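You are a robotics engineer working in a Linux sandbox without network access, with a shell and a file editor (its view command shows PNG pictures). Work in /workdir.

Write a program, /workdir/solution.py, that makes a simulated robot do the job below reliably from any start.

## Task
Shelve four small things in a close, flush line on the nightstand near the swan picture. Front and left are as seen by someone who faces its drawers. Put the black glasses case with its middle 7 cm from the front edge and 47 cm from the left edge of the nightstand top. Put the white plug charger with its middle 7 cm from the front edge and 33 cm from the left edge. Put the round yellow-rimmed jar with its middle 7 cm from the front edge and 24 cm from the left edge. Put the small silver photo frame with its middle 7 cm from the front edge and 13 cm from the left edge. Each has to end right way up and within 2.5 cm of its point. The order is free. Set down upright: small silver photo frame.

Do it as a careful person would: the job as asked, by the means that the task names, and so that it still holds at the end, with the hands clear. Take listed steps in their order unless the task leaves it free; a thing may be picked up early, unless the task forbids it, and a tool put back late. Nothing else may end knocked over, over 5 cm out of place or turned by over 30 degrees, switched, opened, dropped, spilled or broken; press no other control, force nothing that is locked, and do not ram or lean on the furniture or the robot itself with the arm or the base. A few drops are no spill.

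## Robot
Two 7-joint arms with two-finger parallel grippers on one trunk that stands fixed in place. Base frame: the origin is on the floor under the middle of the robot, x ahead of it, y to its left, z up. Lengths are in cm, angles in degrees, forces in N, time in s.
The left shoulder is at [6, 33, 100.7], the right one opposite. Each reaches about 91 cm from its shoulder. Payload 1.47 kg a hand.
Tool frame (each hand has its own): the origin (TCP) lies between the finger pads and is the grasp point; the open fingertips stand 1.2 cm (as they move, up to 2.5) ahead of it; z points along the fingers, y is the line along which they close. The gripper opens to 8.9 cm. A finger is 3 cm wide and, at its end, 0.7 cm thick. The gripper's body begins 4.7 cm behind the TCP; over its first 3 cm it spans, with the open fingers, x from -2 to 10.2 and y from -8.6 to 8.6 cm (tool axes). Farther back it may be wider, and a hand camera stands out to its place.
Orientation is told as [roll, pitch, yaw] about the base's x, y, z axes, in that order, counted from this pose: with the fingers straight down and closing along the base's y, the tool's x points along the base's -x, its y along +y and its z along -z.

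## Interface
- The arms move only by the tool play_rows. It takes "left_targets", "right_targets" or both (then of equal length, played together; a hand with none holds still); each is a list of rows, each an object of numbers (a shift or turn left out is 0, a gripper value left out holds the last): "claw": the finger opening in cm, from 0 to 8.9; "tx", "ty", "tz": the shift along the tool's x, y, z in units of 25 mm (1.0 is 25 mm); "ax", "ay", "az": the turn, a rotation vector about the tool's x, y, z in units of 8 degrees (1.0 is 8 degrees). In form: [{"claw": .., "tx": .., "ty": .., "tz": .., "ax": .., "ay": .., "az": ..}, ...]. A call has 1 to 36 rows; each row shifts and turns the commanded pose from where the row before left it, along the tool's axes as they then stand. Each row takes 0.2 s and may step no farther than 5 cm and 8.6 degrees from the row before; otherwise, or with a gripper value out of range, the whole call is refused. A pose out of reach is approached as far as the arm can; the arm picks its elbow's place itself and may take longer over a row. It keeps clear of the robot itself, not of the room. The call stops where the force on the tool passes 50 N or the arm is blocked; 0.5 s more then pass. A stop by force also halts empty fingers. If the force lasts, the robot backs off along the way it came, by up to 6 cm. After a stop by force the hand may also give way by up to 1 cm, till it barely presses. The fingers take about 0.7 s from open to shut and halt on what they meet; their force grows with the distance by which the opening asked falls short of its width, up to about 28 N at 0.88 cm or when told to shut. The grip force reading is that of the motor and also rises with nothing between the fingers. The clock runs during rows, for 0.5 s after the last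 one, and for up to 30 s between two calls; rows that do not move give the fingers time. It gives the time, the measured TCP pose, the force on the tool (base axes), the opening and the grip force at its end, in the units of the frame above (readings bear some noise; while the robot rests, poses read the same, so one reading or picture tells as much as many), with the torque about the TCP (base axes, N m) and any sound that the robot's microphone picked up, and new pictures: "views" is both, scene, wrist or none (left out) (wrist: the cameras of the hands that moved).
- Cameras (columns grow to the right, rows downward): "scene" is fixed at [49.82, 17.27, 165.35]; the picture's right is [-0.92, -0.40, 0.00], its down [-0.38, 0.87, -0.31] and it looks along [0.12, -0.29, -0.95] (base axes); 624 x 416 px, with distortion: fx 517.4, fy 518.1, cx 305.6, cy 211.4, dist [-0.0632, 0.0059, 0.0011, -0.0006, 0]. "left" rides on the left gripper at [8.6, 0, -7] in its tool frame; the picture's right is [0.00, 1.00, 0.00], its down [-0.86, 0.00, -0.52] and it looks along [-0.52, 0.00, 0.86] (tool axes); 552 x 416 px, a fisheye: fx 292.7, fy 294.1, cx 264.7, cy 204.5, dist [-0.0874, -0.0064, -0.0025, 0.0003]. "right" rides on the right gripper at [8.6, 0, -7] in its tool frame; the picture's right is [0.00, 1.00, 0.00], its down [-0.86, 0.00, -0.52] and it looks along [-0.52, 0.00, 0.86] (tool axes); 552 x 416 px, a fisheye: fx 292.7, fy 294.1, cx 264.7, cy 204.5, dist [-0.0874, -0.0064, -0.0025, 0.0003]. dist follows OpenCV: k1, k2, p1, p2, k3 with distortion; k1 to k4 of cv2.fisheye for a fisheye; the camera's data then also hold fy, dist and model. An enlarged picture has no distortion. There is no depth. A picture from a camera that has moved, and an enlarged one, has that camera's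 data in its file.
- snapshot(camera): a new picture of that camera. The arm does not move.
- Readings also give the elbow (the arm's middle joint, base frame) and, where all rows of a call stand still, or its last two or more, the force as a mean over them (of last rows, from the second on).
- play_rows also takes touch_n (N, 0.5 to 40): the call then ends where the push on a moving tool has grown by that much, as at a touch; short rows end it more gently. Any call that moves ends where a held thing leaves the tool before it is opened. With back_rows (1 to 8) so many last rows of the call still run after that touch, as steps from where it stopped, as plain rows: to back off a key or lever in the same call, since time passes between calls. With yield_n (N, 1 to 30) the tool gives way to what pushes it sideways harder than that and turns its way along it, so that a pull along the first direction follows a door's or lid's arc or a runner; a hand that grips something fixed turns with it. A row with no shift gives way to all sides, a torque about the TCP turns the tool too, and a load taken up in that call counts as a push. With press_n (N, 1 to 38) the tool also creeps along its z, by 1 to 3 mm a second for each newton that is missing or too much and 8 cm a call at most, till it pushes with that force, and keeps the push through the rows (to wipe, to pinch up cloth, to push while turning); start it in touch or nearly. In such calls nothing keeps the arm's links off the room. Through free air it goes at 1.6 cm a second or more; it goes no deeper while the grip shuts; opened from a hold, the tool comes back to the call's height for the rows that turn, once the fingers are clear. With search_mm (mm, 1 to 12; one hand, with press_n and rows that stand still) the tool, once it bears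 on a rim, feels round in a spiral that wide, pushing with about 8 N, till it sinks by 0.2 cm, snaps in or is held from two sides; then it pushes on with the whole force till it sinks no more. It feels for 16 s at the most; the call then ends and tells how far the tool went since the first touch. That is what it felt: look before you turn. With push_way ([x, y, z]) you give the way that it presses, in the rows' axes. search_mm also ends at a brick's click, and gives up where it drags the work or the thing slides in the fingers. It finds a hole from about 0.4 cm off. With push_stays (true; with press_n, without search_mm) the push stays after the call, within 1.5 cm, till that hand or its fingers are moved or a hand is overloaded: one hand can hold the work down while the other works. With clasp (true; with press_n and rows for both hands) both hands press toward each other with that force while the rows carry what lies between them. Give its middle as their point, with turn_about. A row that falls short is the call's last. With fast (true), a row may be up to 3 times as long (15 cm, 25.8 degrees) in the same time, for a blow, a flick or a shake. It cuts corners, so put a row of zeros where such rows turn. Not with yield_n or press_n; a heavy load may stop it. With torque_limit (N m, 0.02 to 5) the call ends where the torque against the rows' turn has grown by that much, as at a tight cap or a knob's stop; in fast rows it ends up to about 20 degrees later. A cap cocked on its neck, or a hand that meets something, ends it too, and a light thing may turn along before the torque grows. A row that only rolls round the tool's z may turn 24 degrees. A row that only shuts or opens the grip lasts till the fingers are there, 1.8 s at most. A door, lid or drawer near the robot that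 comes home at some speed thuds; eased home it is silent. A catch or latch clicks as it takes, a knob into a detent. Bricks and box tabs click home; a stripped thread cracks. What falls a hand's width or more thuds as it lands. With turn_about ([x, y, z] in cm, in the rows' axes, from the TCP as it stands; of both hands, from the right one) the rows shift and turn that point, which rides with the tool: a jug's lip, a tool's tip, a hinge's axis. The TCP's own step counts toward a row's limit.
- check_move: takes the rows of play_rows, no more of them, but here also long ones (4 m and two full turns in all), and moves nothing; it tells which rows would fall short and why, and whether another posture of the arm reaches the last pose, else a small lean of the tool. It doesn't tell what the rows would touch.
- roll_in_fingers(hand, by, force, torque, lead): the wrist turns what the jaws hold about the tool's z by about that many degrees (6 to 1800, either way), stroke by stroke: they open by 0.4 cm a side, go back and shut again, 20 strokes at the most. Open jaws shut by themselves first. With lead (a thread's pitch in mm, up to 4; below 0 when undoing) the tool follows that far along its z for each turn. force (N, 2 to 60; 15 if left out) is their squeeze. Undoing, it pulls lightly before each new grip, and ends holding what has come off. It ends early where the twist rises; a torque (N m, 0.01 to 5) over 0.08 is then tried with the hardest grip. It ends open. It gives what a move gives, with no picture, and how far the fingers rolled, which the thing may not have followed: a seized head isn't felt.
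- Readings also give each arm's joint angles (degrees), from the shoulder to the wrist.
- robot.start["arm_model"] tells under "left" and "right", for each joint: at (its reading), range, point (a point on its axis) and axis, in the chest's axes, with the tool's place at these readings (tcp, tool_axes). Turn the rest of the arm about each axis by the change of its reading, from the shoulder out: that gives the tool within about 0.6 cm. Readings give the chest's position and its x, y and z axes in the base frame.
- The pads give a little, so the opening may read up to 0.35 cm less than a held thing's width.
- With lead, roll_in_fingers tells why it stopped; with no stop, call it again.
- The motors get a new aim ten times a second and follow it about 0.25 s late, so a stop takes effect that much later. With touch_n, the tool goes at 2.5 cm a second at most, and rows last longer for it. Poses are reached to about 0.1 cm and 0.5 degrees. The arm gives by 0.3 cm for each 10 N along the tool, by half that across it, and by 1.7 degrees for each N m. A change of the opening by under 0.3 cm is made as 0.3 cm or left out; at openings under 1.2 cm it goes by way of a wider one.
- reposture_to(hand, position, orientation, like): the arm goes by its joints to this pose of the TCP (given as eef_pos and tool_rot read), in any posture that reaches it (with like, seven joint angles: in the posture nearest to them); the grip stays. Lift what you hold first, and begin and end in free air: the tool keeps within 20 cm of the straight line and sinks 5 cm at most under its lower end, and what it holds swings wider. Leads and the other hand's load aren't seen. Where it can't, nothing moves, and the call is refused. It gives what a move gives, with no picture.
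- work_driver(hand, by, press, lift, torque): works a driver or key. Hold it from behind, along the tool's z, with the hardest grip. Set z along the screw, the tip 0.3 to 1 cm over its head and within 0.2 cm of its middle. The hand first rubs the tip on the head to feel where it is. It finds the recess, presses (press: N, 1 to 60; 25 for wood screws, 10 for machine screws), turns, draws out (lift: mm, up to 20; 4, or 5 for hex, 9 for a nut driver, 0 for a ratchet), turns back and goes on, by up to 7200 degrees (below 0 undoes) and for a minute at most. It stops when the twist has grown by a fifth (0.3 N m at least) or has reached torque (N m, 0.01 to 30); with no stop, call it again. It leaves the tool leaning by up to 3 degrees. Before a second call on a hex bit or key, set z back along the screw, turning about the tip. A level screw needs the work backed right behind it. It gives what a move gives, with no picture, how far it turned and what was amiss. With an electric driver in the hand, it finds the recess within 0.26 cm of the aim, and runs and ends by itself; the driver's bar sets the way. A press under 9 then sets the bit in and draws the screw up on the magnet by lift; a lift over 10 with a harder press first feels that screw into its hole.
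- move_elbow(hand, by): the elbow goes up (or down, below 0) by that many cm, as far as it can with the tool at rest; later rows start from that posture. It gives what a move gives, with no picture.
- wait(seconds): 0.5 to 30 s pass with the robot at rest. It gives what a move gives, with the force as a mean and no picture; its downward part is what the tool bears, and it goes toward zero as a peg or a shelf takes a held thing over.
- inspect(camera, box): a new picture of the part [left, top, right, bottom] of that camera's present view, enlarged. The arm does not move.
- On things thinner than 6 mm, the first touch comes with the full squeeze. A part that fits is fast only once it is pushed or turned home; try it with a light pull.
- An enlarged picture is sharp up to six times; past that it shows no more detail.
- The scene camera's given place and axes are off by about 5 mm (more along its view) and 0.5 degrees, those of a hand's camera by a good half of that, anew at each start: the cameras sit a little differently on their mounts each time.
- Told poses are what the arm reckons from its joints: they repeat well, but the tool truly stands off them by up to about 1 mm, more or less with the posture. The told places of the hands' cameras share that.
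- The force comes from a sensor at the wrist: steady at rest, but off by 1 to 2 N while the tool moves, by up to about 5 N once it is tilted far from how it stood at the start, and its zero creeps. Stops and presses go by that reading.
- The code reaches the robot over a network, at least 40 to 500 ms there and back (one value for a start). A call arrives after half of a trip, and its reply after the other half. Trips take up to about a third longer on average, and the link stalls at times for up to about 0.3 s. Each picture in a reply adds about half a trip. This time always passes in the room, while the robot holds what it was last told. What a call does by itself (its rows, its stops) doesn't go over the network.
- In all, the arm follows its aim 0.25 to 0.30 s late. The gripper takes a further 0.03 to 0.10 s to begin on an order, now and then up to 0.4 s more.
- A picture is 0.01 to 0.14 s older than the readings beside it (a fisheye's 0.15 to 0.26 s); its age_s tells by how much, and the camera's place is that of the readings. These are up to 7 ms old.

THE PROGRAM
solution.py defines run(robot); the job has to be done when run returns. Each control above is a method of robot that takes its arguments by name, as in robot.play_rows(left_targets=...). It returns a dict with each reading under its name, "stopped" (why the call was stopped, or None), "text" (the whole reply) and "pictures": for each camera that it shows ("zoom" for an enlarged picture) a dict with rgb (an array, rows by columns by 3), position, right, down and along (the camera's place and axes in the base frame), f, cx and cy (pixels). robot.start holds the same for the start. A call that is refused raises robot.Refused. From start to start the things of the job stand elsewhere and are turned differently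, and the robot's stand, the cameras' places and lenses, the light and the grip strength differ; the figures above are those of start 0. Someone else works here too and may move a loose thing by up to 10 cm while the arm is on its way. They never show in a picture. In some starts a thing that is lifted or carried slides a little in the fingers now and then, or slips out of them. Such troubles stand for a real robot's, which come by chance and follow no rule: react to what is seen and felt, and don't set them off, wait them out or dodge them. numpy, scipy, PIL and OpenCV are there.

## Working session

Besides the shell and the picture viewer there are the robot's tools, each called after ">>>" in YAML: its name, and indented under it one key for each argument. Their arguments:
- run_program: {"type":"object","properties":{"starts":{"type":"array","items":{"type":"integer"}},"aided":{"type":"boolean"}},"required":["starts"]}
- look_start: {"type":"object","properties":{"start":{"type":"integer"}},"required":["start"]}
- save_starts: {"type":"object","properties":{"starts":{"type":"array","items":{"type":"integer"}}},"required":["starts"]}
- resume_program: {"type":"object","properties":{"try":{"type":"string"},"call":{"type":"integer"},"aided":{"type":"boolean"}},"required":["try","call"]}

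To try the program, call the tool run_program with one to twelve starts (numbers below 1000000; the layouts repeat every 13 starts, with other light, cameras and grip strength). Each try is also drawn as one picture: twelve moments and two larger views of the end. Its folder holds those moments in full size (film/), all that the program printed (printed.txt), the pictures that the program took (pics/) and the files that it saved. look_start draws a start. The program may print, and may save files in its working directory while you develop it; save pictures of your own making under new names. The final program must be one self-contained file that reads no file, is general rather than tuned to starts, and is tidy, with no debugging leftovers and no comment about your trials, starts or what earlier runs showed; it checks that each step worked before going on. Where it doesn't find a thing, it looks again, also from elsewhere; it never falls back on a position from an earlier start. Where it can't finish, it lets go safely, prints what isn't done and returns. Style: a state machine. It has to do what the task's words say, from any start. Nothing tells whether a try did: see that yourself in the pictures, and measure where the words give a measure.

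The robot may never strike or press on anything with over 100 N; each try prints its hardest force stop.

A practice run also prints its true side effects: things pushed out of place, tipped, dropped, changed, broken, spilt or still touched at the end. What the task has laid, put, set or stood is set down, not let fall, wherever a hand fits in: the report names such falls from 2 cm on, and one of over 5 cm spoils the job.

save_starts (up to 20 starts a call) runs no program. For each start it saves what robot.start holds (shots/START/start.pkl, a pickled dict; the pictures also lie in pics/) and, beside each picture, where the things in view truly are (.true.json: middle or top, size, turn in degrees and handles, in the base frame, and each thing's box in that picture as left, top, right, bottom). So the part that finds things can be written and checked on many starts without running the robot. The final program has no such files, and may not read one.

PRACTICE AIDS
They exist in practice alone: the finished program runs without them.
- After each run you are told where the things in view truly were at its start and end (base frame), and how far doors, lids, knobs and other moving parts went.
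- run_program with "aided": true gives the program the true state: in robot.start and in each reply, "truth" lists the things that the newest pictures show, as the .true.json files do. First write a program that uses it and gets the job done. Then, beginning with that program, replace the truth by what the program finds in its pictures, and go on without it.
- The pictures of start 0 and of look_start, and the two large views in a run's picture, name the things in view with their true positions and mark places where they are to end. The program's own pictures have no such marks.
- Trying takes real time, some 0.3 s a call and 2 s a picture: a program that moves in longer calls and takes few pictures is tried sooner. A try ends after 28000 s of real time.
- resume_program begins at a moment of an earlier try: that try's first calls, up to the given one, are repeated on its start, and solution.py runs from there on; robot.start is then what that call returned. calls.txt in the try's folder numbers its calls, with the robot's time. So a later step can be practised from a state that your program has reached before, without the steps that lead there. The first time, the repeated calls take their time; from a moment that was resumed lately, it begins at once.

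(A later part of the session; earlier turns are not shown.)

```bash
cd /workdir; cat dev/src/a_geometry.py dev/src/b_things.py
```

```text
"""Lines up four small things along the front edge of a nightstand.

A state machine surveys the top with the hand cameras, plans one move at a time
against a model of the room and the arms, carries it out with checks at each
step and surveys again, until every thing is seen upright on its point.

Lengths are in cm and angles in degrees. A pose is a 4 x 4 matrix in the base
frame. A stance is the tool's (x, y, z, yaw, lean about x, lean about y); its yaw
is not wrapped, so that it also tells which way round the wrist turns.
"""
import collections
import itertools
from dataclasses import dataclass, field

import cv2
import numpy as np
from scipy.spatial.transform import Rotation

# ------------------------------------------------------------------ geometry

FINGERS_DOWN = np.diag([-1.0, 1.0, -1.0])


def unit(vectors):
    return vectors / np.maximum(np.linalg.norm(vectors, axis=-1, keepdims=True), 1e-9)


def wrap(angle, period=360.0):
    return (angle + period / 2) % period - period / 2


def rotation(vectors):
    """Matrices of rotation vectors that are given in degrees."""
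    vectors = np.asarray(vectors, float)
    flat = Rotation.from_rotvec(vectors.reshape(-1, 3), degrees=True).as_matrix()
    return flat.reshape(vectors.shape[:-1] + (3, 3))


def about(axis, angles):
    """Rotations about axis number 0, 1 or 2."""
    return rotation(np.multiply.outer(angles, np.eye(3)[axis]))


def pose_of(position=(0, 0, 0), turn=np.eye(3)):
    position, turn = np.asarray(position, float), np.asarray(turn, float)
    pose = np.zeros(np.broadcast_shapes(position.shape[:-1], turn.shape[:-2]) + (4, 4))
    pose[..., :3, :3], pose[..., :3, 3], pose[..., 3, 3] = turn, position, 1
    return pose


def carry(pose, points):
    """Points that ride on the pose, in the frame that the pose is given in."""
    return points @ np.swapaxes(pose[..., :3, :3], -1, -2) + pose[..., None, :3, 3]


def apart(first, second):
    return np.linalg.norm(first[..., :2, 3] - second[..., :2, 3], axis=-1)


def lean_of(turn):
    """How far the fingers point away from straight down."""
    return np.degrees(np.arccos(np.clip(-turn[..., 2, 2], -1, 1)))


def stance_pose(stance):
    stance = np.asarray(stance, float)
    lean = rotation(stance[..., [4, 5, 3]] * [1, 1, 0])
    return pose_of(stance[..., :3], about(2, stance[..., 3]) @ lean @ FINGERS_DOWN)


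def stance_of(pose):
    turn = (pose[..., :3, :3] @ FINGERS_DOWN).reshape(-1, 3, 3)
    quat = Rotation.from_matrix(turn).as_quat()
    yaw = np.degrees(2 * np.arctan2(quat[:, 2], quat[:, 3])) % 360
    lean = Rotation.from_matrix(about(2, -yaw) @ turn).as_rotvec(degrees=True)
    angles = np.c_[yaw, lean[:, :2]].reshape(pose.shape[:-2] + (3,))
    return np.concatenate([pose[..., :3, 3], angles], -1)


def raised(stance, height):
    return stance + np.multiply.outer(height, np.eye(6)[2])


def backed(stance, distance):
    """The stance drawn back along the fingers."""
    shift = -distance * stance_pose(stance)[..., :3, 2]
    return stance + np.concatenate([shift, 0 * shift], -1)


def path_through(stances, step=2.0, turn=5.0):
    """Stances at small steps along straight legs."""
    path = [np.asarray(stances[0], float)[None]]
    for start, end in zip(stances, stances[1:]):
        change = np.subtract(end, start)
        count = max(np.linalg.norm(change[:3]) / step, np.linalg.norm(change[3:]) / turn)
        if count > 1e-6:
            path.append(np.linspace(start, end, int(np.ceil(count)) + 1)[1:])
    return np.concatenate(path)


@dataclass
class Block:
    """A box whose upright corners are rounded by `corner`, and all edges by `edge`."""
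    size: tuple
    pose: np.ndarray = field(default_factory=pose_of)
    corner: float = 0.0
    edge: float = 0.0

    def moved(self, pose):
        return Block(self.size, pose @ self.pose, self.corner, self.edge)

    def core(self):
        return np.divide(self.size, 2) - [self.corner, self.corner, self.edge]

    def distance(self, points):
        pose = self.pose.astype(points.dtype)
        x, y, z = np.moveaxis(np.abs((points - pose[:3, 3]) @ pose[:3, :3]), -1, 0)
        a, b, c = self.core().tolist()
        flat = self._outside(x - a, y - b) - (self.corner - self.edge)
        return self._outside(flat, z - c) - self.edge

    @staticmethod
    def _outside(a, b):
        return (np.sqrt(np.maximum(a, 0) ** 2 + np.maximum(b, 0) ** 2)
                + np.minimum(np.maximum(a, b), 0))

    def rim(self, count=16):
        """Points and outward directions round the block's waist, in its own frame."""
        angles = np.linspace(0, 2 * np.pi, count, endpoint=False) + np.pi / count
        outward = np.c_[np.cos(angles), np.sin(angles), 0 * angles]
        return np.sign(outward) * self.core() + outward * self.corner, outward

    def skin(self):
        """Points whose convex hull is the block."""
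        waist, outward = self.rim(32 if self.corner > 1 else 12 if self.corner else 4)
        rings = []
        for angle in np.radians([5, 22, 40, 60, 90] if self.edge else [90]):
            ring = waist - outward * self.edge * (1 - np.cos(angle))
            height = self.core()[2] + self.edge * np.sin(angle)
            rings += [ring + [0, 0, height], ring - [0, 0, height]]
        return carry(self.pose, np.concatenate(rings))

    def balls(self):
        """Balls (x, y, z, radius) that line the block from within."""
        radius = min(min(self.size) / 2, max(self.edge, 1.0))
        waist, outward = self.rim(12 if self.corner > radius else 4)
        ring = waist - outward * radius if self.corner > radius else (
            np.sign(outward) * (np.divide(self.size, 2) - radius))
        stances = np.c_[ring, 0 * ring][list(range(len(ring))) + [0]]
        ring = path_through(stances, step=max(1.6, radius))[1:, :3]
        reach = self.size[2] / 2 - radius
        heights = np.linspace(-reach, reach, int(reach) + 1 + (reach > 0.1))
        centres = carry(self.pose, np.concatenate([ring + [0, 0, z] for z in heights]))
        return np.c_[centres, np.full(len(centres), radius)]


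def drum(diameter, height, middle):
    return Block((diameter, diameter, height), pose_of(middle), corner=diameter / 2)


def gap(centres, radii, obstacles):
    """The least room between sets of balls and obstacles given as (block, berth)."""
    centres = centres.astype(np.float32)
    least = np.full(centres.shape[:-2], 99.0)
    for block, berth in obstacles:
        least = np.minimum(least, (block.distance(centres) - radii).min(-1) - berth)
    return least


def riding_gap(poses, balls, obstacles):
    return gap(carry(poses, balls[..., :3]), balls[..., 3], obstacles)


# ------------------------------------------------------- the things, the room

TOP_HEIGHT, TOP_DEPTH, TOP_WIDTH = 72.0, 46.0, 74.0
FULLY_OPEN = 8.9


@dataclass
class Hold:
    """A way to pinch a thing, in the thing's frame; the hand may swing about `across`."""
    spot: tuple          # lies midway between the pads
    across: tuple        # the line along which the fingers close
    width: float
    depth: float         # how far the fingertips may go past the spot
    entries: tuple       # choices of (opening, shift along `across`, twist, cost); the closing
                         # fingers push the thing by that shift and turn it by that twist
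    cost: float = 0.0


@dataclass(eq=False)
class Thing:
    """A rigid thing; its frame lies in its middle, with z up when it is right way up."""
    name: str
    blocks: list
    holds: list = ()
    point: tuple = ()    # where it belongs: from the front edge, from the left edge
    facings: tuple = ()  # choices of (yaw on the nightstand, cost) at that point
    berth: float = 0.0   # extra room that the hands leave it

    def __post_init__(self):
        self.skin = np.concatenate([block.skin() for block in self.blocks])
        self.balls = np.concatenate([block.balls() for block in self.blocks])

    def resting(self, x, y, turn):
        """Its pose on the top with that turn."""
        lowest = (self.skin @ np.swapaxes(turn, -1, -2))[..., 2].min(-1)
        return pose_of(np.stack(np.broadcast_arrays(x, y, TOP_HEIGHT - lowest), -1), turn)

    def obstacles(self, pose):
        return [(block.moved(pose), self.berth) for block in self.blocks]


def both_ways(opening, shift, twist, cost):
    return (opening, shift, twist, cost), (opening, -shift, -twist, cost)


def yaw_costs(cost_of):
    return tuple((yaw, cost_of(yaw)) for yaw in range(-180, 180, 15))


# The photo frame's plate leans back on a strut: x across, y up the plate, z out of its face.
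PLATE = pose_of((0, -1.41, 0), about(0, 78))
STRUT = pose_of((0, 1.12, -2.12), about(0, 115.5))

CASE = Thing(
    "glasses case", [Block((15.9, 6.1, 4.0), corner=2.7, edge=1.5), Block((4.0, 8.0, 0.4))],
    [Hold((x, 0, 0), (0, 1, 0), 5.9, 1.5,
          ((8.9, 0, 0, 0), (8.0, 0, 0, 1), *both_ways(7.4, 0.4, 0, 2.5)), 2 * (abs(x) - 4.8))
     for x in (-4.8, 4.8, -6.0, 6.0)]
    + [Hold((0, 0, 0), (0, 1, 0), 6.95, 1.5, ((8.9, 0, 0, 0),), 1)],
    point=(7, 47), facings=((90, 0), (-90, 0)))
CHARGER = Thing(
    "plug charger",
    [Block((4.3, 3.6, 2.4), pose_of((-0.95, 0, 0)), corner=0.6, edge=0.35),
     Block((1.9, 0.4, 0.4), pose_of((2.15, 0.93, 0))),
     Block((1.9, 0.4, 0.4), pose_of((2.15, -0.93, 0)))],
    [Hold((-0.95, 0, 0), (0, 1, 0), 3.6, 0.8,
          ((6.5, 0, 0, 0), (5.2, 0, 0, 1), *both_ways(7.0, 0, 25, 4))),
     Hold((0, 0, 0), (1, 0, 0), 6.2, 0.8, ((8.6, 0, 0, 0), (7.6, 0, 0, 1)), 5)],
    point=(7, 33), facings=yaw_costs(lambda yaw: abs(wrap(yaw - 90, 180)) / 20))
JAR = Thing(
    "jar", [drum(7.2, 1.0, (0, 0, 2.15)), drum(6.4, 4.3, (0, 0, -0.5))],
    [Hold((0, 0, 2.15), about(2, yaw)[0], 7.2, 2.8, ((8.9, 0, 0, 0),))
     for yaw in range(0, 180, 20)],
    point=(7, 24), facings=yaw_costs(lambda yaw: 0))
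FRAME = Thing(
    "photo frame", [Block((8.5, 11.5, 0.8), PLATE), Block((2.6, 7.8, 0.4), STRUT)],
    [Hold(carry(PLATE, np.array([[x, 5.2, 0]]))[0], PLATE[:3, 2], 0.8, 2.8,
          ((4.6, 0, 0, 0), (3.2, 0, 0, 1.5), *both_ways(5.2, 0, 18, 3), *both_ways(6.2, 0, 35, 7)),
          abs(x))
     for x in (0, -2.2, 2.2)],
    point=(7, 13), facings=yaw_costs(lambda yaw: abs(wrap(yaw + 90)) / 25), berth=0.4)
POT = Thing("glass pot", [drum(7.2, 7.5, (0, 0, 0))], berth=0.6)
ALBUM = Thing("album", [Block((21.0, 29.0, 3.0))])

JOB = (CASE, CHARGER, JAR, FRAME)


def is_upright(pose):
    return pose[2, 2] > 0.96


def yaw_of(pose):
    return np.degrees(np.arctan2(pose[1, 0], pose[0, 0]))


@dataclass
class Room:
    """What is known: the top's front left corner (x to the back) and the things' poses."""
    corner: np.ndarray
    poses: dict = field(default_factory=dict)

    def spot(self, from_front, from_left, height=0.0):
        local = np.stack(np.broadcast_arrays(from_front, -from_left, height), -1)
        return local @ self.corner[:3, :3].T + self.corner[:3, 3]

    def measure(self, position):
        """How far a position lies from the front edge and from the left edge."""
        local = (position - self.corner[:3, 3]) @ self.corner[:3, :3]
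        return local[..., 0], -local[..., 1]

    def miss(self, thing):
        return np.hypot(*np.subtract(self.measure(self.poses[thing.name][:3, 3]), thing.point))

    def top(self):
        slab = Block((TOP_DEPTH, TOP_WIDTH, 20), pose_of((TOP_DEPTH / 2, -TOP_WIDTH / 2, -10)))
        return [(slab.moved(self.corner), 0.0)]

    def obstacles(self, but=None):
        """All that stands on and round the top; the lamp stands on the album."""
        album = self.poses[ALBUM.name]
        walls = [Block((10, 200, 200), pose_of((52, 0, 0))),
                 Block((200, 10, 200), pose_of((0, 41, 0))),
                 Block((10, 48, 100), pose_of((46.7, -45.5, 49), about(1, 6)))]
        lamp = [drum(12.0, 18, (2, 0, 10)), drum(17.6, 19, (2, 0, 27))]
        found = [(block.moved(self.corner), 0.8) for block in walls]
        found += [(block.moved(album), 1.0) for block in lamp]
        for thing in JOB + (POT, ALBUM):
            if thing is not but and thing.name in self.poses:
                found += thing.obstacles(self.poses[thing.name])
        return found
```

```bash
cd /workdir; cat dev/src/c_arm.py dev/src/d_see.py dev/src/e_plan.py
```

```text
# ------------------------------------------------------------ hands and arms

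HANDS = ("left", "right")
CAMERA_SPOT = np.array([8.6, 0.0, -7.0])


def fingertip(opening):
    """How far the fingertips stand ahead of the TCP; their linkage swings them forward."""
    return np.sqrt(5.5 ** 2 - (3.55 - (FULLY_OPEN - opening) / 2) ** 2) - 3.0


FINGER_BALLS = np.array(    # x, y from the pad's face, z from the tip, radius
    [(x, 0.35, z, 0.35) for x in (-1.15, 0, 1.15) for z in (-0.35, -1.1)]
    + [(x, 0.6, z, 0.6) for x in (-0.9, 0.9) for z in (-2.1, -3.1, -4.1)]
    + [(-0.6, 0.9, -5.4, 1.0), (0.6, 0.9, -5.4, 1.0), (0, 2.0, -7.0, 1.2), (0, 3.1, -8.5, 1.2)])
PALM_BALLS = np.array(
    [(x, y, -5.6, 0.9) for x in (-1.1, 1.1) for y in (-4.5, -2.2, 0, 2.2, 4.5)]
    + [(0, y, -8.2, 2.8) for y in (-3.0, 0, 3.0)]
    + [(0, -2, -12, 3.6), (0, 2, -12, 3.6), (0, 0, -16, 4.3), (0, 4.3, -16.5, 1.3),
       (0, 0, -20, 4.3), (0, 0, -25, 4.5), (-4.4, 0, -9.6, 2.3), (-4.4, 0, -12, 2.3),
       (5, 0, -11.3, 1.0), (7, 0, -9.8, 1.0), (8.9, 0, -7.8, 2.4)])


def hand_balls(opening):
    """Balls that make up the hand at these openings, in the tool's frame."""
    opening = np.asarray(opening, float)[..., None, None]
    finger = FINGER_BALLS + opening / 2 * np.eye(4)[1] + fingertip(opening) * np.eye(4)[2]
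    palm = np.broadcast_to(PALM_BALLS, finger.shape[:-2] + PALM_BALLS.shape)
    return np.concatenate([finger, finger * [1, -1, 1, 1], palm], -2)


class Arm:
    """Foretells an arm's postures: it follows the tool with the least joint motion."""
    LIMB_RADII = np.array([6.5, 6.5, 7.0, 5.5, 5.0, 5.0, 5.0, 5.0, 5.0, 4.5])

    def __init__(self, hand, start):
        model = start["arm_model"][hand]
        chest = pose_of(start["chest position"], np.transpose(start["chest axes"]))
        self.hand = hand
        self.zero = np.array(model["at"])
        self.low, self.high = np.transpose(model["range"])
        self.points = carry(chest, np.array(model["point"]))
        self.axes = unit(np.array(model["axis"]) @ chest[:3, :3].T)
        tool_turn = Rotation.from_matrix(np.transpose(model["tool_axes"])).as_matrix()
        self.tool = chest @ pose_of(model["tcp"], tool_turn)
        self.shoulder = self.points[0]
        self.park = np.r_[self.shoulder + [30, -np.sign(self.shoulder[1]) * 5, 3], 180, 0, 0]
        elbow_up = np.array([0.0, -30, 0, 135, 0, 75, 0])
        self.park_joints = self.follow(elbow_up, np.tile(self.park, (12, 1)))[0][-1]

    def frames(self, joints):
        """The joints' points and axes and the tool's pose at these joint angles."""
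        turns = rotation((joints - self.zero)[..., None] * self.axes)
        shifts = self.points - (turns @ self.points[..., None])[..., 0]
        steps = pose_of(shifts, turns)
        chain = [steps[..., 0, :, :]]
        for joint in range(1, 7):
            chain.append(chain[-1] @ steps[..., joint, :, :])
        chain = np.stack(chain, -3)
        points = (chain[..., :3, :3] @ self.points[..., None])[..., 0] + chain[..., :3, 3]
        axes = (chain[..., :3, :3] @ self.axes[..., None])[..., 0]
        return points, axes, chain[..., 6, :, :] @ self.tool

    def follow(self, joints, paths):
        """Joint angles along paths of stances, and where the tool keeps to them."""
        postures, kept = [], []
        for aim in np.moveaxis(stance_pose(paths), -3, 0):
            for _ in range(3):
                points, axes, tool = self.frames(joints)
                shift = aim[..., :3, 3] - tool[..., :3, 3]
                turn = np.cross(tool[..., :3, :3], aim[..., :3, :3], axis=-2).sum(-1) / 2
                levers = np.cross(axes, tool[..., None, :3, 3] - points)
                rates = np.concatenate([levers / 100, axes], -1)
                error = np.concatenate([shift / 100, turn], -1)[..., None]
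                damped = np.swapaxes(rates, -1, -2) @ rates + 1e-4 * np.eye(6)
                change = np.degrees(rates @ np.linalg.solve(damped, error))[..., 0]
                joints = joints + np.clip(change, -30, 30)
            postures.append(joints)
            kept.append(np.linalg.norm(error[..., 0], axis=-1) < 0.004)
        return np.stack(postures, -2), np.stack(kept, -1)

    def limb_centres(self, joints):
        points, axes, _ = self.frames(joints)
        elbow, wrist = points[..., 3, :], points[..., 4, :]
        forearm = unit(wrist - elbow)
        return np.stack(
            [(self.shoulder + elbow) / 2, points[..., 2, :], elbow]
            + [wrist - forearm * back for back in (24, 16, 8, 0)]
            + [wrist + axes[..., 5, :] * side for side in (-4, 4)]
            + [(wrist + points[..., 6, :]) / 2], -2)

    def strain(self, joints, obstacles):
        """A cost that grows near joint limits, full stretch, a straight wrist and obstacles."""
        spare = np.minimum(joints - self.low, self.high - joints).min(-1)
        room = gap(self.limb_centres(joints), self.LIMB_RADII, obstacles)
        return (penalty(spare, 7, 25, 2) + penalty(joints[..., 3], 38, 65, 4)
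                + penalty(room, 0.8, 5, 6)
                + np.maximum(0, 12 - np.abs(joints[..., 5])) / 6
                + np.maximum(0, np.abs(joints[..., 4]) - 70) / 15)

    def wound(self, stances):
        """The stances with the winding of the yaw that keeps the wrist in its range."""
        offset = stances[..., :2] - self.shoulder[:2]
        middle = 180 + np.degrees(np.arctan2(offset[..., 1], offset[..., 0]))
        stances = stances.copy()
        stances[..., 3] = middle + wrap(stances[..., 3] - middle)
        return stances

    def add_reach_cost(self, costs, stances, obstacles):
        """The costs plus the strain at the stances, when reached from the parking place."""
        costs, free = costs.copy(), np.isfinite(costs)
        if free.any():
            paths = np.linspace(self.park, stances[free], 7, axis=1)[:, [*range(1, 7), 6]]
            joints, kept = self.follow(np.tile(self.park_joints, (len(paths), 1)), paths)
            costs[free] += np.where(kept[:, -1], self.strain(joints[:, -1], obstacles), np.inf)
        return costs

    def trace(self, joints, path, obstacles):
        """The worst strain along a path of small steps, and the posture at its end."""
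        postures, kept = self.follow(joints, path)
        if not kept[1:].all() or np.abs(np.diff(postures, axis=0)).max(initial=0) > 16:
            return np.inf, postures[-1]
        strain = self.strain(postures, obstacles)
        return strain[np.isfinite(strain).argmax():].max(), postures[-1]


def penalty(value, least, ample, weight):
    """Nothing from `ample` on, `weight` at `least` and infinite below that."""
    return np.where(value < least, np.inf, weight * (np.maximum(ample - value, 0) / (ample - least)) ** 2)


# ------------------------------------------------------------------ pictures


class Camera:
    def __init__(self, picture):
        self.__dict__.update(picture)
        self.axes = np.array([picture["right"], picture["down"], picture["along"]])
        self.pose = pose_of(picture["position"], self.axes.T)

    def project(self, P):
        return project(self.__dict__, P)


def project(pic,P):
    P=np.asarray(P,float);M=np.array([pic['right'],pic['down'],pic['along']]);q=(P-pic['position'])@M.T
    d=pic.get('dist');m=pic.get('model')
    if m=='fisheye':
        r=np.hypot(q[...,0],q[...,1])+1e-9;t=np.arctan2(r,q[...,2]);td=t*(1+d[0]*t**2+d[1]*t**4+d[2]*t**6+d[3]*t**8)
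        x=q[...,0]/r*td;y=q[...,1]/r*td
    else:
        x=q[...,0]/q[...,2];y=q[...,1]/q[...,2]
        if d is not None and m:
            r2=x*x+y*y;k=1+d[0]*r2+d[1]*r2**2+d[4]*r2**3
            x,y=x*k+2*d[2]*x*y+d[3]*(r2+2*x*x),y*k+d[2]*(r2+2*y*y)+2*d[3]*x*y
    return np.stack([pic['cx']+pic['f']*x,pic['cy']+pic.get('fy',pic['f'])*y],-1)


# ------------------------------------------------------------------ planning

STANDOFF = 8.0                               # of the hand before and after a hold
LEAST_ROOM = 0.25                            # between a hand and anything else
CARRY_HEIGHTS = (2.5, 4.3, 7.0, 10.0, 13.5)  # low first, so that a slip does little harm
STEEPEST_LEAN = 62.0


@dataclass
class Move:
    """One thing picked up and set down by one hand."""
    thing: Thing
    arm: Arm
    grip: np.ndarray     # the tool's pose in the thing's frame
    width: float
    opening: float
    pick: np.ndarray     # stance
    place: np.ndarray    # stance
    target: np.ndarray   # the thing's pose at the end
    cost: float
    way: list = None     # stances from the pick to over the place

    def balls(self):
        """The hand and what it holds."""
        load = carry(np.linalg.inv(self.grip), self.thing.balls[:, :3])
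        return np.r_[hand_balls(self.width), np.c_[load, self.thing.balls[:, 3]]]


def cheapest(costs):
    """The indices of the finite costs, cheapest first."""
    return np.argsort(costs, kind="stable")[:np.isfinite(costs).sum()]


def release_opening(width):
    return np.minimum(width + 2.6, FULLY_OPEN)


def grips_on(thing, pose):
    """Ways to take the thing that suit it both as it lies and right way up.

    Gives columns: the tool's pose in the thing's frame once it is held, the same before the
    fingers close, the width, the opening and the cost."""
    found = []
    swings = np.arange(-180, 180, 10.0)
    for hold, side in itertools.product(thing.holds, (1, -1)):
        across, spot = side * np.array(hold.across, float), np.array(hold.spot, float)
        down = unit(across * across[2] - [0, 0, 1])
        along = rotation(np.outer(swings, across)) @ down
        turns = np.stack([np.cross(across, along), across + 0 * along, along], -1)
        depths = np.full(len(swings), hold.depth)
        for lying in (pose, thing.resting(0, 0, np.eye(3))):
            x, y, z = (lying[:3, :3] @ turns)[:, 2].T
            spare = (carry(lying, spot[None])[0, 2] - TOP_HEIGHT - 0.55
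                     - 1.5 * np.abs(x) - (FULLY_OPEN / 2 + 0.7) * np.abs(y))
            steep = -z > np.cos(np.radians(STEEPEST_LEAN))
            depths = np.where(steep, np.minimum(depths, spare / np.maximum(-z, 0.1)), -np.inf)
        for turn, depth in zip(turns[depths > -0.7], depths[depths > -0.7]):
            grip = pose_of(spot + turn[:, 2] * (depth - fingertip(hold.width)), turn)
            for opening, shift, twist, cost in hold.entries:
                twisted = rotation(pose[2, :3] * twist)
                entry = pose_of(spot - twisted @ spot + across * shift, twisted) @ grip
                found.append((grip, entry, hold.width, opening,
                              hold.cost + cost + 0.8 * (hold.depth - depth)))
    return [np.array(column) for column in zip(*found)]


def lane_cost(stances, opening, width, room, thing):
    """The cost of the hand's going straight in or out at these stances."""
    poses = stance_pose(np.stack([backed(stances, d) for d in np.linspace(0, STANDOFF, 6)]))
    others = room.obstacles(but=thing)
    least = np.minimum(riding_gap(poses, hand_balls(opening), others).min(0),
                       riding_gap(poses[0], hand_balls(width), others))
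    over_top = riding_gap(poses[0], hand_balls(width)[..., -len(PALM_BALLS):, :], room.top())
    return (penalty(least, LEAST_ROOM, 2.5, 8) + penalty(over_top, 0.7, 2, 2)
            + (lean_of(poses[0]) / 35) ** 2)


def find_route(arm, joints, start, end, room, balls):
    """The cheapest free path between two stances: (cost, stances, posture at the end)."""
    obstacles = room.obstacles() + room.top()
    height = max(start[2], end[2], TOP_HEIGHT + 21)
    best = (np.inf, None, None)
    for winding in (0, -360, 360):
        goal = end + np.eye(6)[3] * (start[3] + wrap(end[3] - start[3]) - end[3] + winding)
        if abs(goal[3] - start[3]) > 350 or np.isfinite(best[0]):
            continue
        high = [raised(start, height - start[2]), raised(goal, height - goal[2])]
        front = [np.r_[min(stance[0], arm.park[0] + 10), stance[1:]] for stance in high]
        turned = np.r_[high[0][:3], goal[3:]]
        for extra, vias in enumerate(([], high[1:], high, [high[0], turned, high[1]],
                                      [high[0], front[1], high[1]], [high[0], front[0], high[1]])):
            path = path_through([start, *vias, goal])
            least = riding_gap(stance_pose(path), balls, obstacles)
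            ends = min(least[0], least[-1])
            cost = 0.3 * extra + penalty(least.min(), min(1.0, ends - 0.1), 5, 10)
            if cost < best[0]:
                strain, posture = arm.trace(joints, path, obstacles)
                if cost + strain < best[0]:
                    best = (cost + strain, [*vias, goal], posture)
    return best


def find_way(move, joints, pick, room):
    """A low, free way for the held thing: (cost, stances, posture at the place)."""
    arm, place, balls = move.arm, move.place, move.balls()
    middle, obstacles = np.linalg.inv(move.grip)[:3, 3], room.obstacles(but=move.thing)
    fronts, lefts = np.meshgrid(np.arange(4.0, 34, 3), np.arange(5.0, 58, 4))
    spots = room.spot(fronts.ravel(), lefts.ravel())[:, :2]
    ends = carry(stance_pose([pick, place]), middle[None])[:, 0, :2]
    spots = np.r_[ends, ends.mean(0)[None], spots]
    lengths = np.linalg.norm(spots[:, None] - ends, axis=-1).sum(-1)
    order = np.argsort(lengths, kind="stable")[:70]
    spots, lengths = spots[order], lengths[order]
    start_room = riding_gap(stance_pose([pick, place]), balls, obstacles).min()
    ample, least = 2.0, min(0.8, start_room - 0.1)
    best = (np.inf, None, None)
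    for height in CARRY_HEIGHTS:
        lift_cost = 0.25 * height + 4 * (height > 5)
        first, last = raised(pick, height), raised(place, height)
        ways = []
        for shares in ((0.5, 0.5), (0, 1), (0, 0), (1, 1)):
            vias = np.tile([first + share * (last - first) for share in shares], (len(spots), 1, 1))
            vias[..., :2] += spots[:, None] - carry(stance_pose(vias), middle[None])[..., 0, :2]
            ways.append(np.concatenate([np.tile([pick, first], (len(spots), 1, 1)), vias,
                                        np.tile([last, place], (len(spots), 1, 1))], 1))
        ways = np.concatenate(ways)
        costs = lift_cost + np.tile(lengths - lengths[0], 4) / 15
        for count in (1, 6):
            ways, costs = ways[costs < best[0]], costs[costs < best[0]]
            samples = np.linspace(ways[:, 1:4], ways[:, 2:5], count + 1, axis=1)[:, 1:]
            gaps = riding_gap(stance_pose(samples), balls, obstacles).min((1, 2), initial=99)
            rough = costs + penalty(gaps, least, ample, 5)
            ways, costs = ways[rough < best[0]], costs[rough < best[0]]
            rough = rough[rough < best[0]]
        for index in np.argsort(rough, kind="stable")[:6]:
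            if rough[index] >= best[0]:
                break
            path = path_through(ways[index], step=1.0, turn=4.0)
            gaps = riding_gap(stance_pose(path), balls, obstacles)
            aloft = path[:, 2] >= min(first[2], last[2]) - 0.01
            cost = costs[index] + penalty(gaps[aloft].min(), least, ample, 5)
            if cost < best[0] and gaps.min() > min(LEAST_ROOM, least):
                strain, posture = arm.trace(joints, path_through(ways[index]), obstacles)
                if cost + strain / 2 < best[0]:
                    best = (cost + strain / 2, list(ways[index][:-1]), posture)
    return best


def pair_options(thing, targets, target_costs, room, arm):
    """Promising pairs of a grip and a target for one arm, as moves that lack their way."""
    pose, others = room.poses[thing.name], room.obstacles(but=thing)
    columns = grips_on(thing, pose)
    if not columns:
        return []
    grips, entries, widths, openings, costs = columns
    picks = arm.wound(stance_of(pose @ entries))
    itself = [(block, 0.0) for block in thing.blocks]
    costs = (costs + lane_cost(picks, openings, widths, room, thing)
             + penalty(riding_gap(entries, hand_balls(openings), itself), 0.1, 0.2, 0)
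             + penalty(riding_gap(entries, PALM_BALLS, itself), 0.5, 1.5, 2))
    costs = arm.add_reach_cost(costs, picks, others)
    best_entries = {}
    for index in cheapest(costs):
        best_entries.setdefault(grips[index].tobytes(), index)
    chosen = np.array(list(best_entries.values())[:max(12, 1200 // len(targets))], int)
    g, t = (a.ravel() for a in np.meshgrid(chosen, np.arange(len(targets))))
    if not len(g):
        return []
    places = arm.wound(stance_of(targets[t] @ grips[g]))
    totals = (costs[g] + target_costs[t] + np.abs(places[:, 3] - picks[g, 3]) / 120
              + lane_cost(places, release_opening(widths[g]), widths[g], room, thing))
    totals = arm.add_reach_cost(totals, places, others)
    options, uses = [], collections.Counter()
    for k in cheapest(totals):
        uses[g[k]] += 1
        if uses[g[k]] <= 3 and len(options) < 15:
            options.append(Move(thing, arm, grips[g[k]], widths[g[k]], openings[g[k]],
                                picks[g[k]], places[k], targets[t[k]], totals[k]))
    return options


def complete(move, room, joints, stance):
    """Gives the move its way, if the arm can do all of it from that posture."""
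    arm, others = move.arm, room.obstacles(but=move.thing)
    hover = backed(move.pick, STANDOFF)
    _, route, joints = find_route(arm, joints, stance, hover, room, hand_balls(move.opening))
    if route is None:
        return False
    strain, joints = arm.trace(joints, path_through([hover, move.pick]), others)
    if not np.isfinite(strain):
        return False
    cost, move.way, joints = find_way(move, joints, move.pick, room)
    if move.way is None:
        return False
    move.cost += cost
    exit_path = path_through([move.place, backed(move.place, STANDOFF)])
    return np.isfinite(arm.trace(joints, exit_path, others)[0])


def plan_move(thing, targets, target_costs, room, starts):
    """The cheapest move of the thing to one of the target poses, or None.

    `starts` maps each arm that may do it to its (joint angles, stance)."""
    room_there = riding_gap(targets, thing.balls, room.obstacles(but=thing))
    target_costs = target_costs + penalty(room_there, 0.5, 1.5, 3)
    free = np.isfinite(target_costs)
    if not free.any():
        return None
    options = [move for arm in starts
               for move in pair_options(thing, targets[free], target_costs[free], room, arm)]
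    best = None
    for tried, move in enumerate(sorted(options, key=lambda option: option.cost)):
        if best and (tried > 7 or move.cost + 1.5 > best.cost):
            break
        if complete(move, room, *starts[move.arm]) and (not best or move.cost < best.cost):
            best = move
    return best


def goal_poses(thing, room):
    yaws, costs = np.transpose(thing.facings)
    x, y, _ = room.spot(*thing.point)
    return thing.resting(x, y, about(2, yaws + yaw_of(room.corner))), costs


def parking_poses(thing, room):
    """Upright poses in the middle of the top, clear of the line."""
    fronts, lefts, yaws = (a.ravel() for a in np.meshgrid(
        (15.0, 19.0), np.arange(6.0, 38, 6), np.arange(0.0, 360, 45)))
    fronts, lefts = np.r_[fronts, 7, 7], np.r_[lefts, 62, 62]
    spots = room.spot(fronts, lefts)
    poses = thing.resting(spots[:, 0], spots[:, 1], about(2, np.r_[yaws, 90, -90] + yaw_of(room.corner)))
    line = [obstacle for other in JOB if other is not thing
            for obstacle in other.obstacles(goal_poses(other, room)[0][0])]
    costs = penalty(riding_gap(poses, thing.balls, line), 1.5, 5, 3) + (fronts - 7) / 4
    return poses, costs + np.abs(lefts - 26) / 15


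def after(room, move):
    return Room(room.corner, {**room.poses, move.thing.name: move.target})


def plan_order(waiting, room, starts):
    """The cheapest run of moves that gets the most things straight to their points."""
    runs = {frozenset(): (0.0, [], room)}
    for _ in waiting:
        longer = {}
        for done, (cost, moves, state) in sorted(runs.items(), key=lambda run: run[1][0])[:3]:
            for thing in waiting:
                if thing.name in done:
                    continue
                move = plan_move(thing, *goal_poses(thing, state), state, starts)
                key = done | {thing.name}
                if move and (key not in longer or cost + move.cost < longer[key][0]):
                    longer[key] = (cost + move.cost, moves + [move], after(state, move))
        if not longer:
            break
        runs = longer
    return min(runs.values(), key=lambda run: run[0])[1]


def plan_parking(waiting, room, starts):
    """A move to a free spot, if possible one after which a thing can go to its point."""
    fallback = None
    for thing in list(waiting) + [other for other in JOB if other not in waiting]:
        if thing.name not in room.poses:
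            continue
        targets, costs = parking_poses(thing, room)
        for _ in range(3):
            move = plan_move(thing, targets, costs, room, starts)
            if not move:
                break
            state = after(room, move)
            if any(plan_move(other, *goal_poses(other, state), state, starts) for other in waiting):
                return move
            fallback = fallback or (move if thing in waiting else None)
            costs = costs + 10 * (np.abs(targets - move.target)[:, :2, :2].max((1, 2)) < 0.1)
    return fallback
```

```bash
cd /workdir; cat dev/src/f_job.py; ls runs/008_start9 runs/005_start1 shots/0 shots/0/pics
```

```text
# ----------------------------------------------------------------- the robot

STILL = [{"tx": 0.0}] * 2


class Body:
    """Readings, motions and pictures, in the terms of the planner."""

    def __init__(self, robot):
        self.robot, self.reading = robot, robot.start
        self.arms = [Arm(hand, robot.start) for hand in HANDS]

    def read(self, arm, name):
        return np.array(self.reading[f"{arm.hand}_{name}"], float)

    def pose(self, arm):
        turn = Rotation.from_euler("xyz", self.read(arm, "tool_rot"), degrees=True).as_matrix()
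        return pose_of(self.read(arm, "eef_pos"), turn @ FINGERS_DOWN)

    def stance(self, arm, near=None):
        stance = stance_of(self.pose(arm))
        if near is not None:
            stance[3] = near[3] + wrap(stance[3] - near[3])
        return stance

    def posture(self, arm):
        return self.read(arm, "joint angles"), self.stance(arm)

    def play(self, arm, rows, **guards):
        """Plays rows; tells why they were stopped, or None."""
        for first in range(0, len(rows), 36):
            self.reading = self.robot.play_rows(
                **{f"{arm.hand}_targets": rows[first:first + 36]}, **guards)
            if self.reading["stopped"]:
                return self.reading["stopped"]
        return None

    def go(self, arm, stances, step=3.0, turn=7.0, **guards):
        """Goes through the stances, of which the first is about the present one."""
        poses = stance_pose(path_through([self.stance(arm, stances[0]), *stances[1:]], step, turn))
        rows = []
        for change in np.linalg.inv(poses[:-1]) @ poses[1:]:
            turned = Rotation.from_matrix(change[:3, :3]).as_rotvec(degrees=True)
            values = np.r_[change[:3, 3] / 2.5, turned / 8].tolist()
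            rows.append(dict(zip(("tx", "ty", "tz", "ax", "ay", "az"), values)))
        return self.play(arm, rows + STILL, **guards)

    def shift(self, arm, end, **options):
        return self.go(arm, [end, end], **options)

    def is_at(self, arm, stance, within=0.6):
        error = self.stance(arm, stance) - stance
        return np.linalg.norm(error[:3]) < within and np.linalg.norm(error[3:]) < 3

    def claw(self, arm, opening):
        if abs(self.read(arm, "grip_width") - opening) > 0.15:
            self.play(arm, [{"claw": float(opening)}])

    def travel(self, arm, end, room):
        """Takes the empty hand to a stance by a free route; tells whether it got there."""
        joints, start = self.posture(arm)
        balls = hand_balls(min(self.read(arm, "grip_width"), FULLY_OPEN))
        _, route, _ = find_route(arm, joints, start, end, room, balls)
        if route is not None:
            self.go(arm, [start, *route])
        return self.is_at(arm, end)

    def park(self, arm, room):
        if not self.is_at(arm, arm.park) and not self.travel(arm, arm.park, room):
            start = self.stance(arm)
            high = raised(start, max(0, TOP_HEIGHT + 21 - start[2]))
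            self.go(arm, [start, high, np.r_[arm.park[:3], high[3:]]])
        if np.abs(self.read(arm, "joint angles") - arm.park_joints).max() > 12:
            self.reading = self.robot.reposture_to(
                hand=arm.hand, position=arm.park[:3].tolist(), orientation=[0.0, 0.0, 180.0],
                like=arm.park_joints.tolist())
        self.claw(arm, FULLY_OPEN)

    def enlarge(self, camera, box):
        reply = self.robot.inspect(camera=camera, box=[int(round(side)) for side in box])
        return Camera(reply["pictures"]["zoom"])

    def look(self, arm, drop=0):
        """An enlarged picture of what lies ahead of the hand."""
        lens = self.robot.start["pictures"][arm.hand]
        x, y = lens["cx"], lens["cy"] + drop
        return self.enlarge(arm.hand, (x - 165, max(y - 165, 0), x + 165, y + 165))


# ------------------------------------------------------------------- the job

ON_POINT = 1.3        # a thing farther than this from its point is moved again
MOST_MOVES = 12


class Job:
    """The state machine: each state does one step, checks it and names the next state."""

    def __init__(self, robot):
        self.body = Body(robot)
        self.room = None
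        self.move = None
        self.moves_tried = 0
        self.aims = 0

    def run(self):
        state = self.locate
        while state:
            state = state()

    def note(self, text):
        print(f"{self.body.reading['time']:6.1f} s  {text}")

    def waiting(self):
        poses = self.room.poses
        return [thing for thing in JOB if thing.name in poses
                and not (is_upright(poses[thing.name]) and self.room.miss(thing) < ON_POINT)]

    def locate(self):
        self.room = find_room(self.body.robot.start["pictures"])
        for arm in self.body.arms:
            self.body.park(arm, self.room)
        return self.survey

    def survey(self):
        views = []
        for arm, from_left in zip(self.body.arms, (17, 32)):
            stance = np.r_[0, 0, 0, 180 + yaw_of(self.room.corner), 0, 14]
            stance[:3] = self.room.spot(17, from_left, 44) - stance_pose(stance)[:3, :3] @ CAMERA_SPOT
            if self.body.travel(arm, stance, self.room):
                views.append(self.body.look(arm, drop=-40))
            self.body.park(arm, self.room)
        see_room(self.room, views)
        return self.plan

    def plan(self):
        waiting = self.waiting()
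        if not waiting or self.moves_tried >= MOST_MOVES:
            return self.finish
        starts = {arm: self.body.posture(arm) for arm in self.body.arms}
        order = plan_order(waiting, self.room, starts)
        self.move = order[0] if order else plan_parking(waiting, self.room, starts)
        if not self.move:
            return self.finish
        self.targets = (goal_poses if order else parking_poses)(self.move.thing, self.room)
        self.moves_tried, self.aims = self.moves_tried + 1, 0
        self.note(f"{self.move.arm.hand} hand takes the {self.move.thing.name} "
                  + ("to its point" if order else "to a free spot"))
        return self.approach

    def approach(self):
        if not self.body.travel(self.move.arm, backed(self.move.pick, STANDOFF), self.room):
            self.note("the hand did not get over it")
            return self.withdraw
        return self.aim

    def aim(self):
        move, arm, thing = self.move, self.move.arm, self.move.thing
        self.aims += 1
        if self.aims > 4 or not see_close(self.room, thing, self.body.look(arm)):
            self.note(f"the {thing.name} is not where it was")
            return self.withdraw
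        self.move = plan_move(thing, *self.targets, self.room, {arm: self.body.posture(arm)})
        if not self.move:
            self.move = move
            self.note("no free way from here")
            return self.withdraw
        error = self.move.pick - move.pick
        if np.linalg.norm(error[:3]) > 1.5 or np.linalg.norm(wrap(error[3:])) > 12:
            return self.approach
        return self.grasp

    def grasp(self):
        body, move, arm = self.body, self.move, self.move.arm
        body.claw(arm, move.opening)
        body.shift(arm, backed(move.pick, STANDOFF), step=1.0)
        body.shift(arm, move.pick, step=0.45, touch_n=4.0)
        if not body.is_at(arm, move.pick, within=0.35):
            self.note("the hand met something on its way in")
            return self.back_out
        body.look(arm)
        body.play(arm, [{"claw": 0.0}] + STILL)
        width = body.read(arm, "grip_width")
        if abs(width - move.width) > 0.55:
            self.note(f"the fingers closed to {width:.1f} cm, not on the {move.thing.name}")
            body.claw(arm, move.opening)
            return self.back_out
        return self.transport

    def transport(self):
        body, move, arm = self.body, self.move, self.move.arm
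        body.look(arm)
        stopped = body.go(arm, move.way, step=1.2, turn=4.0)
        body.look(arm)
        if stopped or abs(body.read(arm, "grip_width") - move.width) > 0.55:
            self.note(f"the carry ended early: {stopped}")
            body.claw(arm, release_opening(move.width))
            return self.back_out
        return self.set_down

    def set_down(self):
        body, move, arm = self.body, self.move, self.move.arm
        body.shift(arm, raised(move.place, 1.2), step=0.45, touch_n=3.0)
        body.shift(arm, raised(move.place, -0.6), step=0.15, touch_n=2.5)
        body.look(arm)
        body.claw(arm, release_opening(move.width))
        self.room.poses[move.thing.name] = move.target
        return self.back_out

    def back_out(self):
        arm = self.move.arm
        self.body.shift(arm, backed(self.body.stance(arm), STANDOFF), step=1.2)
        return self.withdraw

    def withdraw(self):
        self.body.park(self.move.arm, self.room)
        return self.survey

    def finish(self):
        for thing in JOB:
            if thing.name not in self.room.poses:
                self.note(f"NOT DONE: the {thing.name} was not found")
            else:
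                done = thing not in self.waiting()
                self.note(f"{'done' if done else 'NOT DONE'}: the {thing.name} is "
                          f"{self.room.miss(thing):.1f} cm from its point")
        return None


def run(robot):
    Job(robot).run()
runs/005_start1:
A.pkl
Az.pkl
B.pkl
Bz.pkl
S.pkl
calls.txt
film.png
log.txt
printed.txt
solution.py
start.pkl

runs/008_start9:
calls.txt
film.png
log.txt
pics.pkl
printed.txt
solution.py
start.pkl

shots/0:
pics
start.pkl

shots/0/pics:
000_left.json
000_left.png
000_left.true.json
000_right.json
000_right.png
000_right.true.json
000_scene.json
000_scene.png
000_scene.true.json
```

```bash
cd /workdir; cat runs/008_start9/log.txt | cut -c1-200 | awk '!/survey|withdraw|locate/' | head -120; ls -la runs/008_start9
```

```text
  31.9 s  right hand takes the glasses case to its point
      #10 approach play r 42.5 [58.07, -12.17, 82.74] [-0.1, -0.1, -180.0] F[0.0, -0.1, 0.0] w8.87 g0.1 
      #11 aim pic right [('es case', [62.8, -12.2, 74.0], 0.0, 1)]
      #12 grasp play r 44.9 [58.07, -12.18, 82.67] [-0.1, 0.0, -180.0] F[0.1, 0.0, 0.2] w8.87 g0.0 
      #13 grasp play r 49.9 [58.05, -12.19, 74.6] [-0.1, -0.1, -180.0] F[0.1, 0.1, 0.1] w8.87 g0.0 
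      #14 grasp pic right [('es case', [62.8, -12.2, 74.0], 0.0, 1)]
      #15 grasp play r 52.6 [58.08, -12.17, 74.64] [-0.1, 0.6, -180.0] F[-0.5, -0.1, 2.1] w5.89 g27.6 
      #16 transport pic right [('es case', [62.9, -12.2, 74.0], 0.0, 0)]
      #17 transport play r 62.0 [62.98, -19.03, 77.09] [0.2, 0.1, 89.8] F[0.2, 0.1, -0.3] w5.8 g27.1 
      #18 transport play r 63.6 [62.96, -20.16, 77.09] [0.3, 0.1, 89.7] F[0.2, 0.3, -0.1] w5.8 g26.8 
      #19 transport pic right [('es case', [63.1, -24.9, 75.4], -87.0, 16)]
      #20 set_down play r 66.1 [63.07, -20.24, 76.37] [0.1, 0.4, 90.3] F[0.1, 0.1, -0.9] w5.8 g26.4 stopped in row 4 (right hand): the force on the tool changed by as much as was asked; the commanded 
      #21 set_down play r 68.3 [63.11, -20.19, 75.94] [0.0, 0.7, 90.2] F[0.0, 0.1, -0.8] w5.8 g26.2 stopped in row 6 (right hand): the force on the tool changed by as much as was asked; the commanded 
      #22 set_down pic right [('es case', [63.2, -25.0, 74.7], -88.0, 10)]
      #23 set_down play r 70.4 [63.12, -20.19, 75.98] [0.0, 0.2, 90.2] F[0.0, 0.0, 0.1] w8.51 g0.1 
      #24 back_out play r 73.2 [63.13, -20.17, 83.99] [0.0, 0.2, 90.2] F[0.1, 0.1, 0.0] w8.51 g0.0 
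FALLEN {'name': 'glasses case', 'centre': [62.8, -25.0, 74.0], 'size': [15.9, 6.4, 4.0], 'yaw': -87.0, 'tilt': 15, 'foot_top_z': [71.2, 76.7]}
  97.1 s  right hand takes the plug charger to its point
      #34 approach play r 106.6 [58.43, 10.6, 82.97] [0.2, -0.1, 90.1] F[0.1, 0.1, 0.1] w8.87 g0.0 
      #35 aim pic right [('charger', [58.6, 9.6, 73.2], -90.0, 0)]
      #36 grasp play r 108.9 [58.43, 10.59, 82.96] [0.2, -0.1, 90.1] F[0.0, 0.1, -0.1] w6.48 g0.1 
      #37 grasp play r 110.5 [58.64, 10.56, 82.96] [-0.3, -0.1, 90.1] F[0.1, 0.2, -0.2] w6.48 g0.1 
      #38 grasp play r 115.5 [58.62, 10.54, 75.1] [0.2, 0.3, 90.1] F[0.0, 0.1, 0.1] w6.48 g0.1 
      #39 grasp pic right [('charger', [58.6, 9.6, 73.2], -90.0, 0)]
      #40 grasp play r 118.2 [58.62, 10.54, 75.11] [0.3, 0.3, 90.1] F[0.1, 0.2, 0.1] w3.6 g27.5 
      #41 transport pic right [('charger', [58.6, 9.6, 73.2], -90.0, 0)]
      #42 transport play r 124.2 [62.88, -9.99, 77.38] [-0.2, 0.0, 89.7] F[0.1, 0.2, -0.5] w3.6 g28.1 
      #43 transport pic right [('charger', [62.9, -10.9, 75.5], -90.0, 1)]
      #44 set_down play r 126.9 [62.98, -10.01, 76.16] [-0.2, -0.1, 90.2] F[0.0, 0.3, -0.3] w3.6 g28.3 
      #45 set_down play r 130.0 [63.03, -9.97, 75.11] [0.3, -0.1, 90.2] F[-0.2, 0.3, 0.7] w3.6 g28.0 stopped in row 10 (right hand): the force on the tool changed by as much as was asked; the commande
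      #46 set_down pic right [('charger', [63.0, -10.9, 73.2], -90.0, 0)]
      #47 set_down play r 132.3 [63.04, -9.98, 75.11] [0.3, -0.1, 90.2] F[0.0, 0.2, 0.2] w6.19 g0.1 
      #48 back_out play r 135.1 [63.05, -10.05, 83.14] [0.3, -0.1, 90.2] F[-0.1, 0.2, -0.2] w6.19 g0.0 
FALLEN {'name': 'glasses case', 'centre': [62.8, -25.0, 74.0], 'size': [15.9, 6.4, 4.0], 'yaw': -87.0, 'tilt': 15, 'foot_top_z': [71.2, 76.7]}
 157.8 s  left hand takes the jar to its point
      #57 approach play l 164.9 [77.78, 14.84, 83.44] [-0.2, 19.9, 160.0] F[0.1, 0.1, -0.6] w8.87 g0.1 
      #58 aim pic left [('ter jar', [80.0, 14.0, 74.5], -90.0, 0)]
      #59 grasp play l 167.5 [77.73, 14.85, 83.33] [0.3, 20.0, 160.2] F[0.1, 0.2, 0.1] w8.87 g0.1 
      #60 grasp play l 172.5 [80.31, 13.9, 75.91] [-0.3, 20.2, 159.9] F[0.2, 0.0, 0.0] w8.87 g0.1 
      #61 grasp pic left [('ter jar', [80.0, 14.0, 74.5], -90.0, 0)]
      #62 grasp play l 175.0 [80.32, 13.91, 75.94] [-0.3, 20.2, 159.9] F[0.0, 0.1, 0.0] w7.13 g27.5 
      #63 transport pic left [('ter jar', [80.0, 14.0, 74.5], -90.0, 0)]
      #64 transport play l 182.9 [63.11, -2.26, 78.39] [0.1, 20.1, 115.0] F[0.3, 0.3, -1.3] w7.13 g27.5 
      #65 transport pic left [('ter jar', [63.0, -2.0, 76.9], -135.0, 0)]
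      #66 set_down play l 185.6 [63.09, -2.34, 77.05] [0.1, 20.1, 115.0] F[0.1, 0.2, -1.1] w7.13 g28.6 
      #67 set_down play l 188.7 [63.23, -2.33, 75.92] [0.0, 20.1, 114.9] F[0.1, 0.0, 0.0] w7.13 g27.4 stopped in row 10 (left hand): the force on the tool changed by as much as was asked; the commande
      #68 set_down pic left [('ter jar', [63.1, -2.1, 74.5], -135.0, 0)]
      #69 set_down play l 190.7 [63.14, -2.33, 75.94] [0.0, 20.1, 115.0] F[0.6, -0.3, -0.1] w8.87 g0.0 
      #70 back_out play l 193.5 [62.02, 0.14, 83.42] [0.0, 20.1, 115.0] F[0.2, 0.3, -0.2] w8.87 g0.0 
FALLEN {'name': 'glasses case', 'centre': [62.8, -25.0, 74.0], 'size': [15.9, 6.4, 4.0], 'yaw': -87.0, 'tilt': 15, 'foot_top_z': [71.2, 76.7]}
 216.4 s  right hand takes the photo frame to its point
      #79 approach play r 221.4 [76.28, -8.37, 89.26] [-13.7, 29.1, -130.9] F[-0.1, -0.1, 0.2] w8.87 g0.1 
      #80 aim pic right [('o frame', [82.3, -9.5, 73.8], -28.0, 102)]
FALLEN {'name': 'small silver photo frame', 'centre': [82.3, -9.5, 73.8], 'size': [8.5, 6.0, 11.4], 'yaw': -28.0, 'tilt': 102, 'foot_top_z': [69.7, 77.9]}
 221.4 s  the photo frame is not where it was
FALLEN {'name': 'glasses case', 'centre': [62.8, -25.0, 74.0], 'size': [15.9, 6.4, 4.0], 'yaw': -87.0, 'tilt': 15, 'foot_top_z': [71.2, 76.7]}
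FALLEN {'name': 'small silver photo frame', 'centre': [82.3, -9.5, 73.8], 'size': [8.5, 6.0, 11.4], 'yaw': -28.0, 'tilt': 102, 'foot_top_z': [69.7, 77.9]}
 243.7 s  NOT DONE: the glasses case was not found
 243.7 s  done: the plug charger is 0.1 cm from its point
 243.7 s  done: the jar is 0.1 cm from its point
 243.7 s  NOT DONE: the photo frame was not found
cpu 16
total 13180
drwxr-xr-x  2 agent agent    4096 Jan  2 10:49 .
drwxr-xr-x 19 agent agent    4096 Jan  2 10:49 ..
-rw-r--r--  1 agent agent    1741 Jan  1  1970 calls.txt
-rw-r--r--  1 agent agent 1360145 Jan  1  1970 film.png
-rw-r--r--  1 agent agent    9651 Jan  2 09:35 log.txt
-rw-r--r--  1 agent agent 9893432 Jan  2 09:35 pics.pkl
-rw-r--r--  1 agent agent       0 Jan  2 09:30 printed.txt
-rw-r--r--  1 agent agent   46121 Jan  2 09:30 solution.py
-rw-r--r--  1 agent agent 2162249 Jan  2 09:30 start.pkl
```

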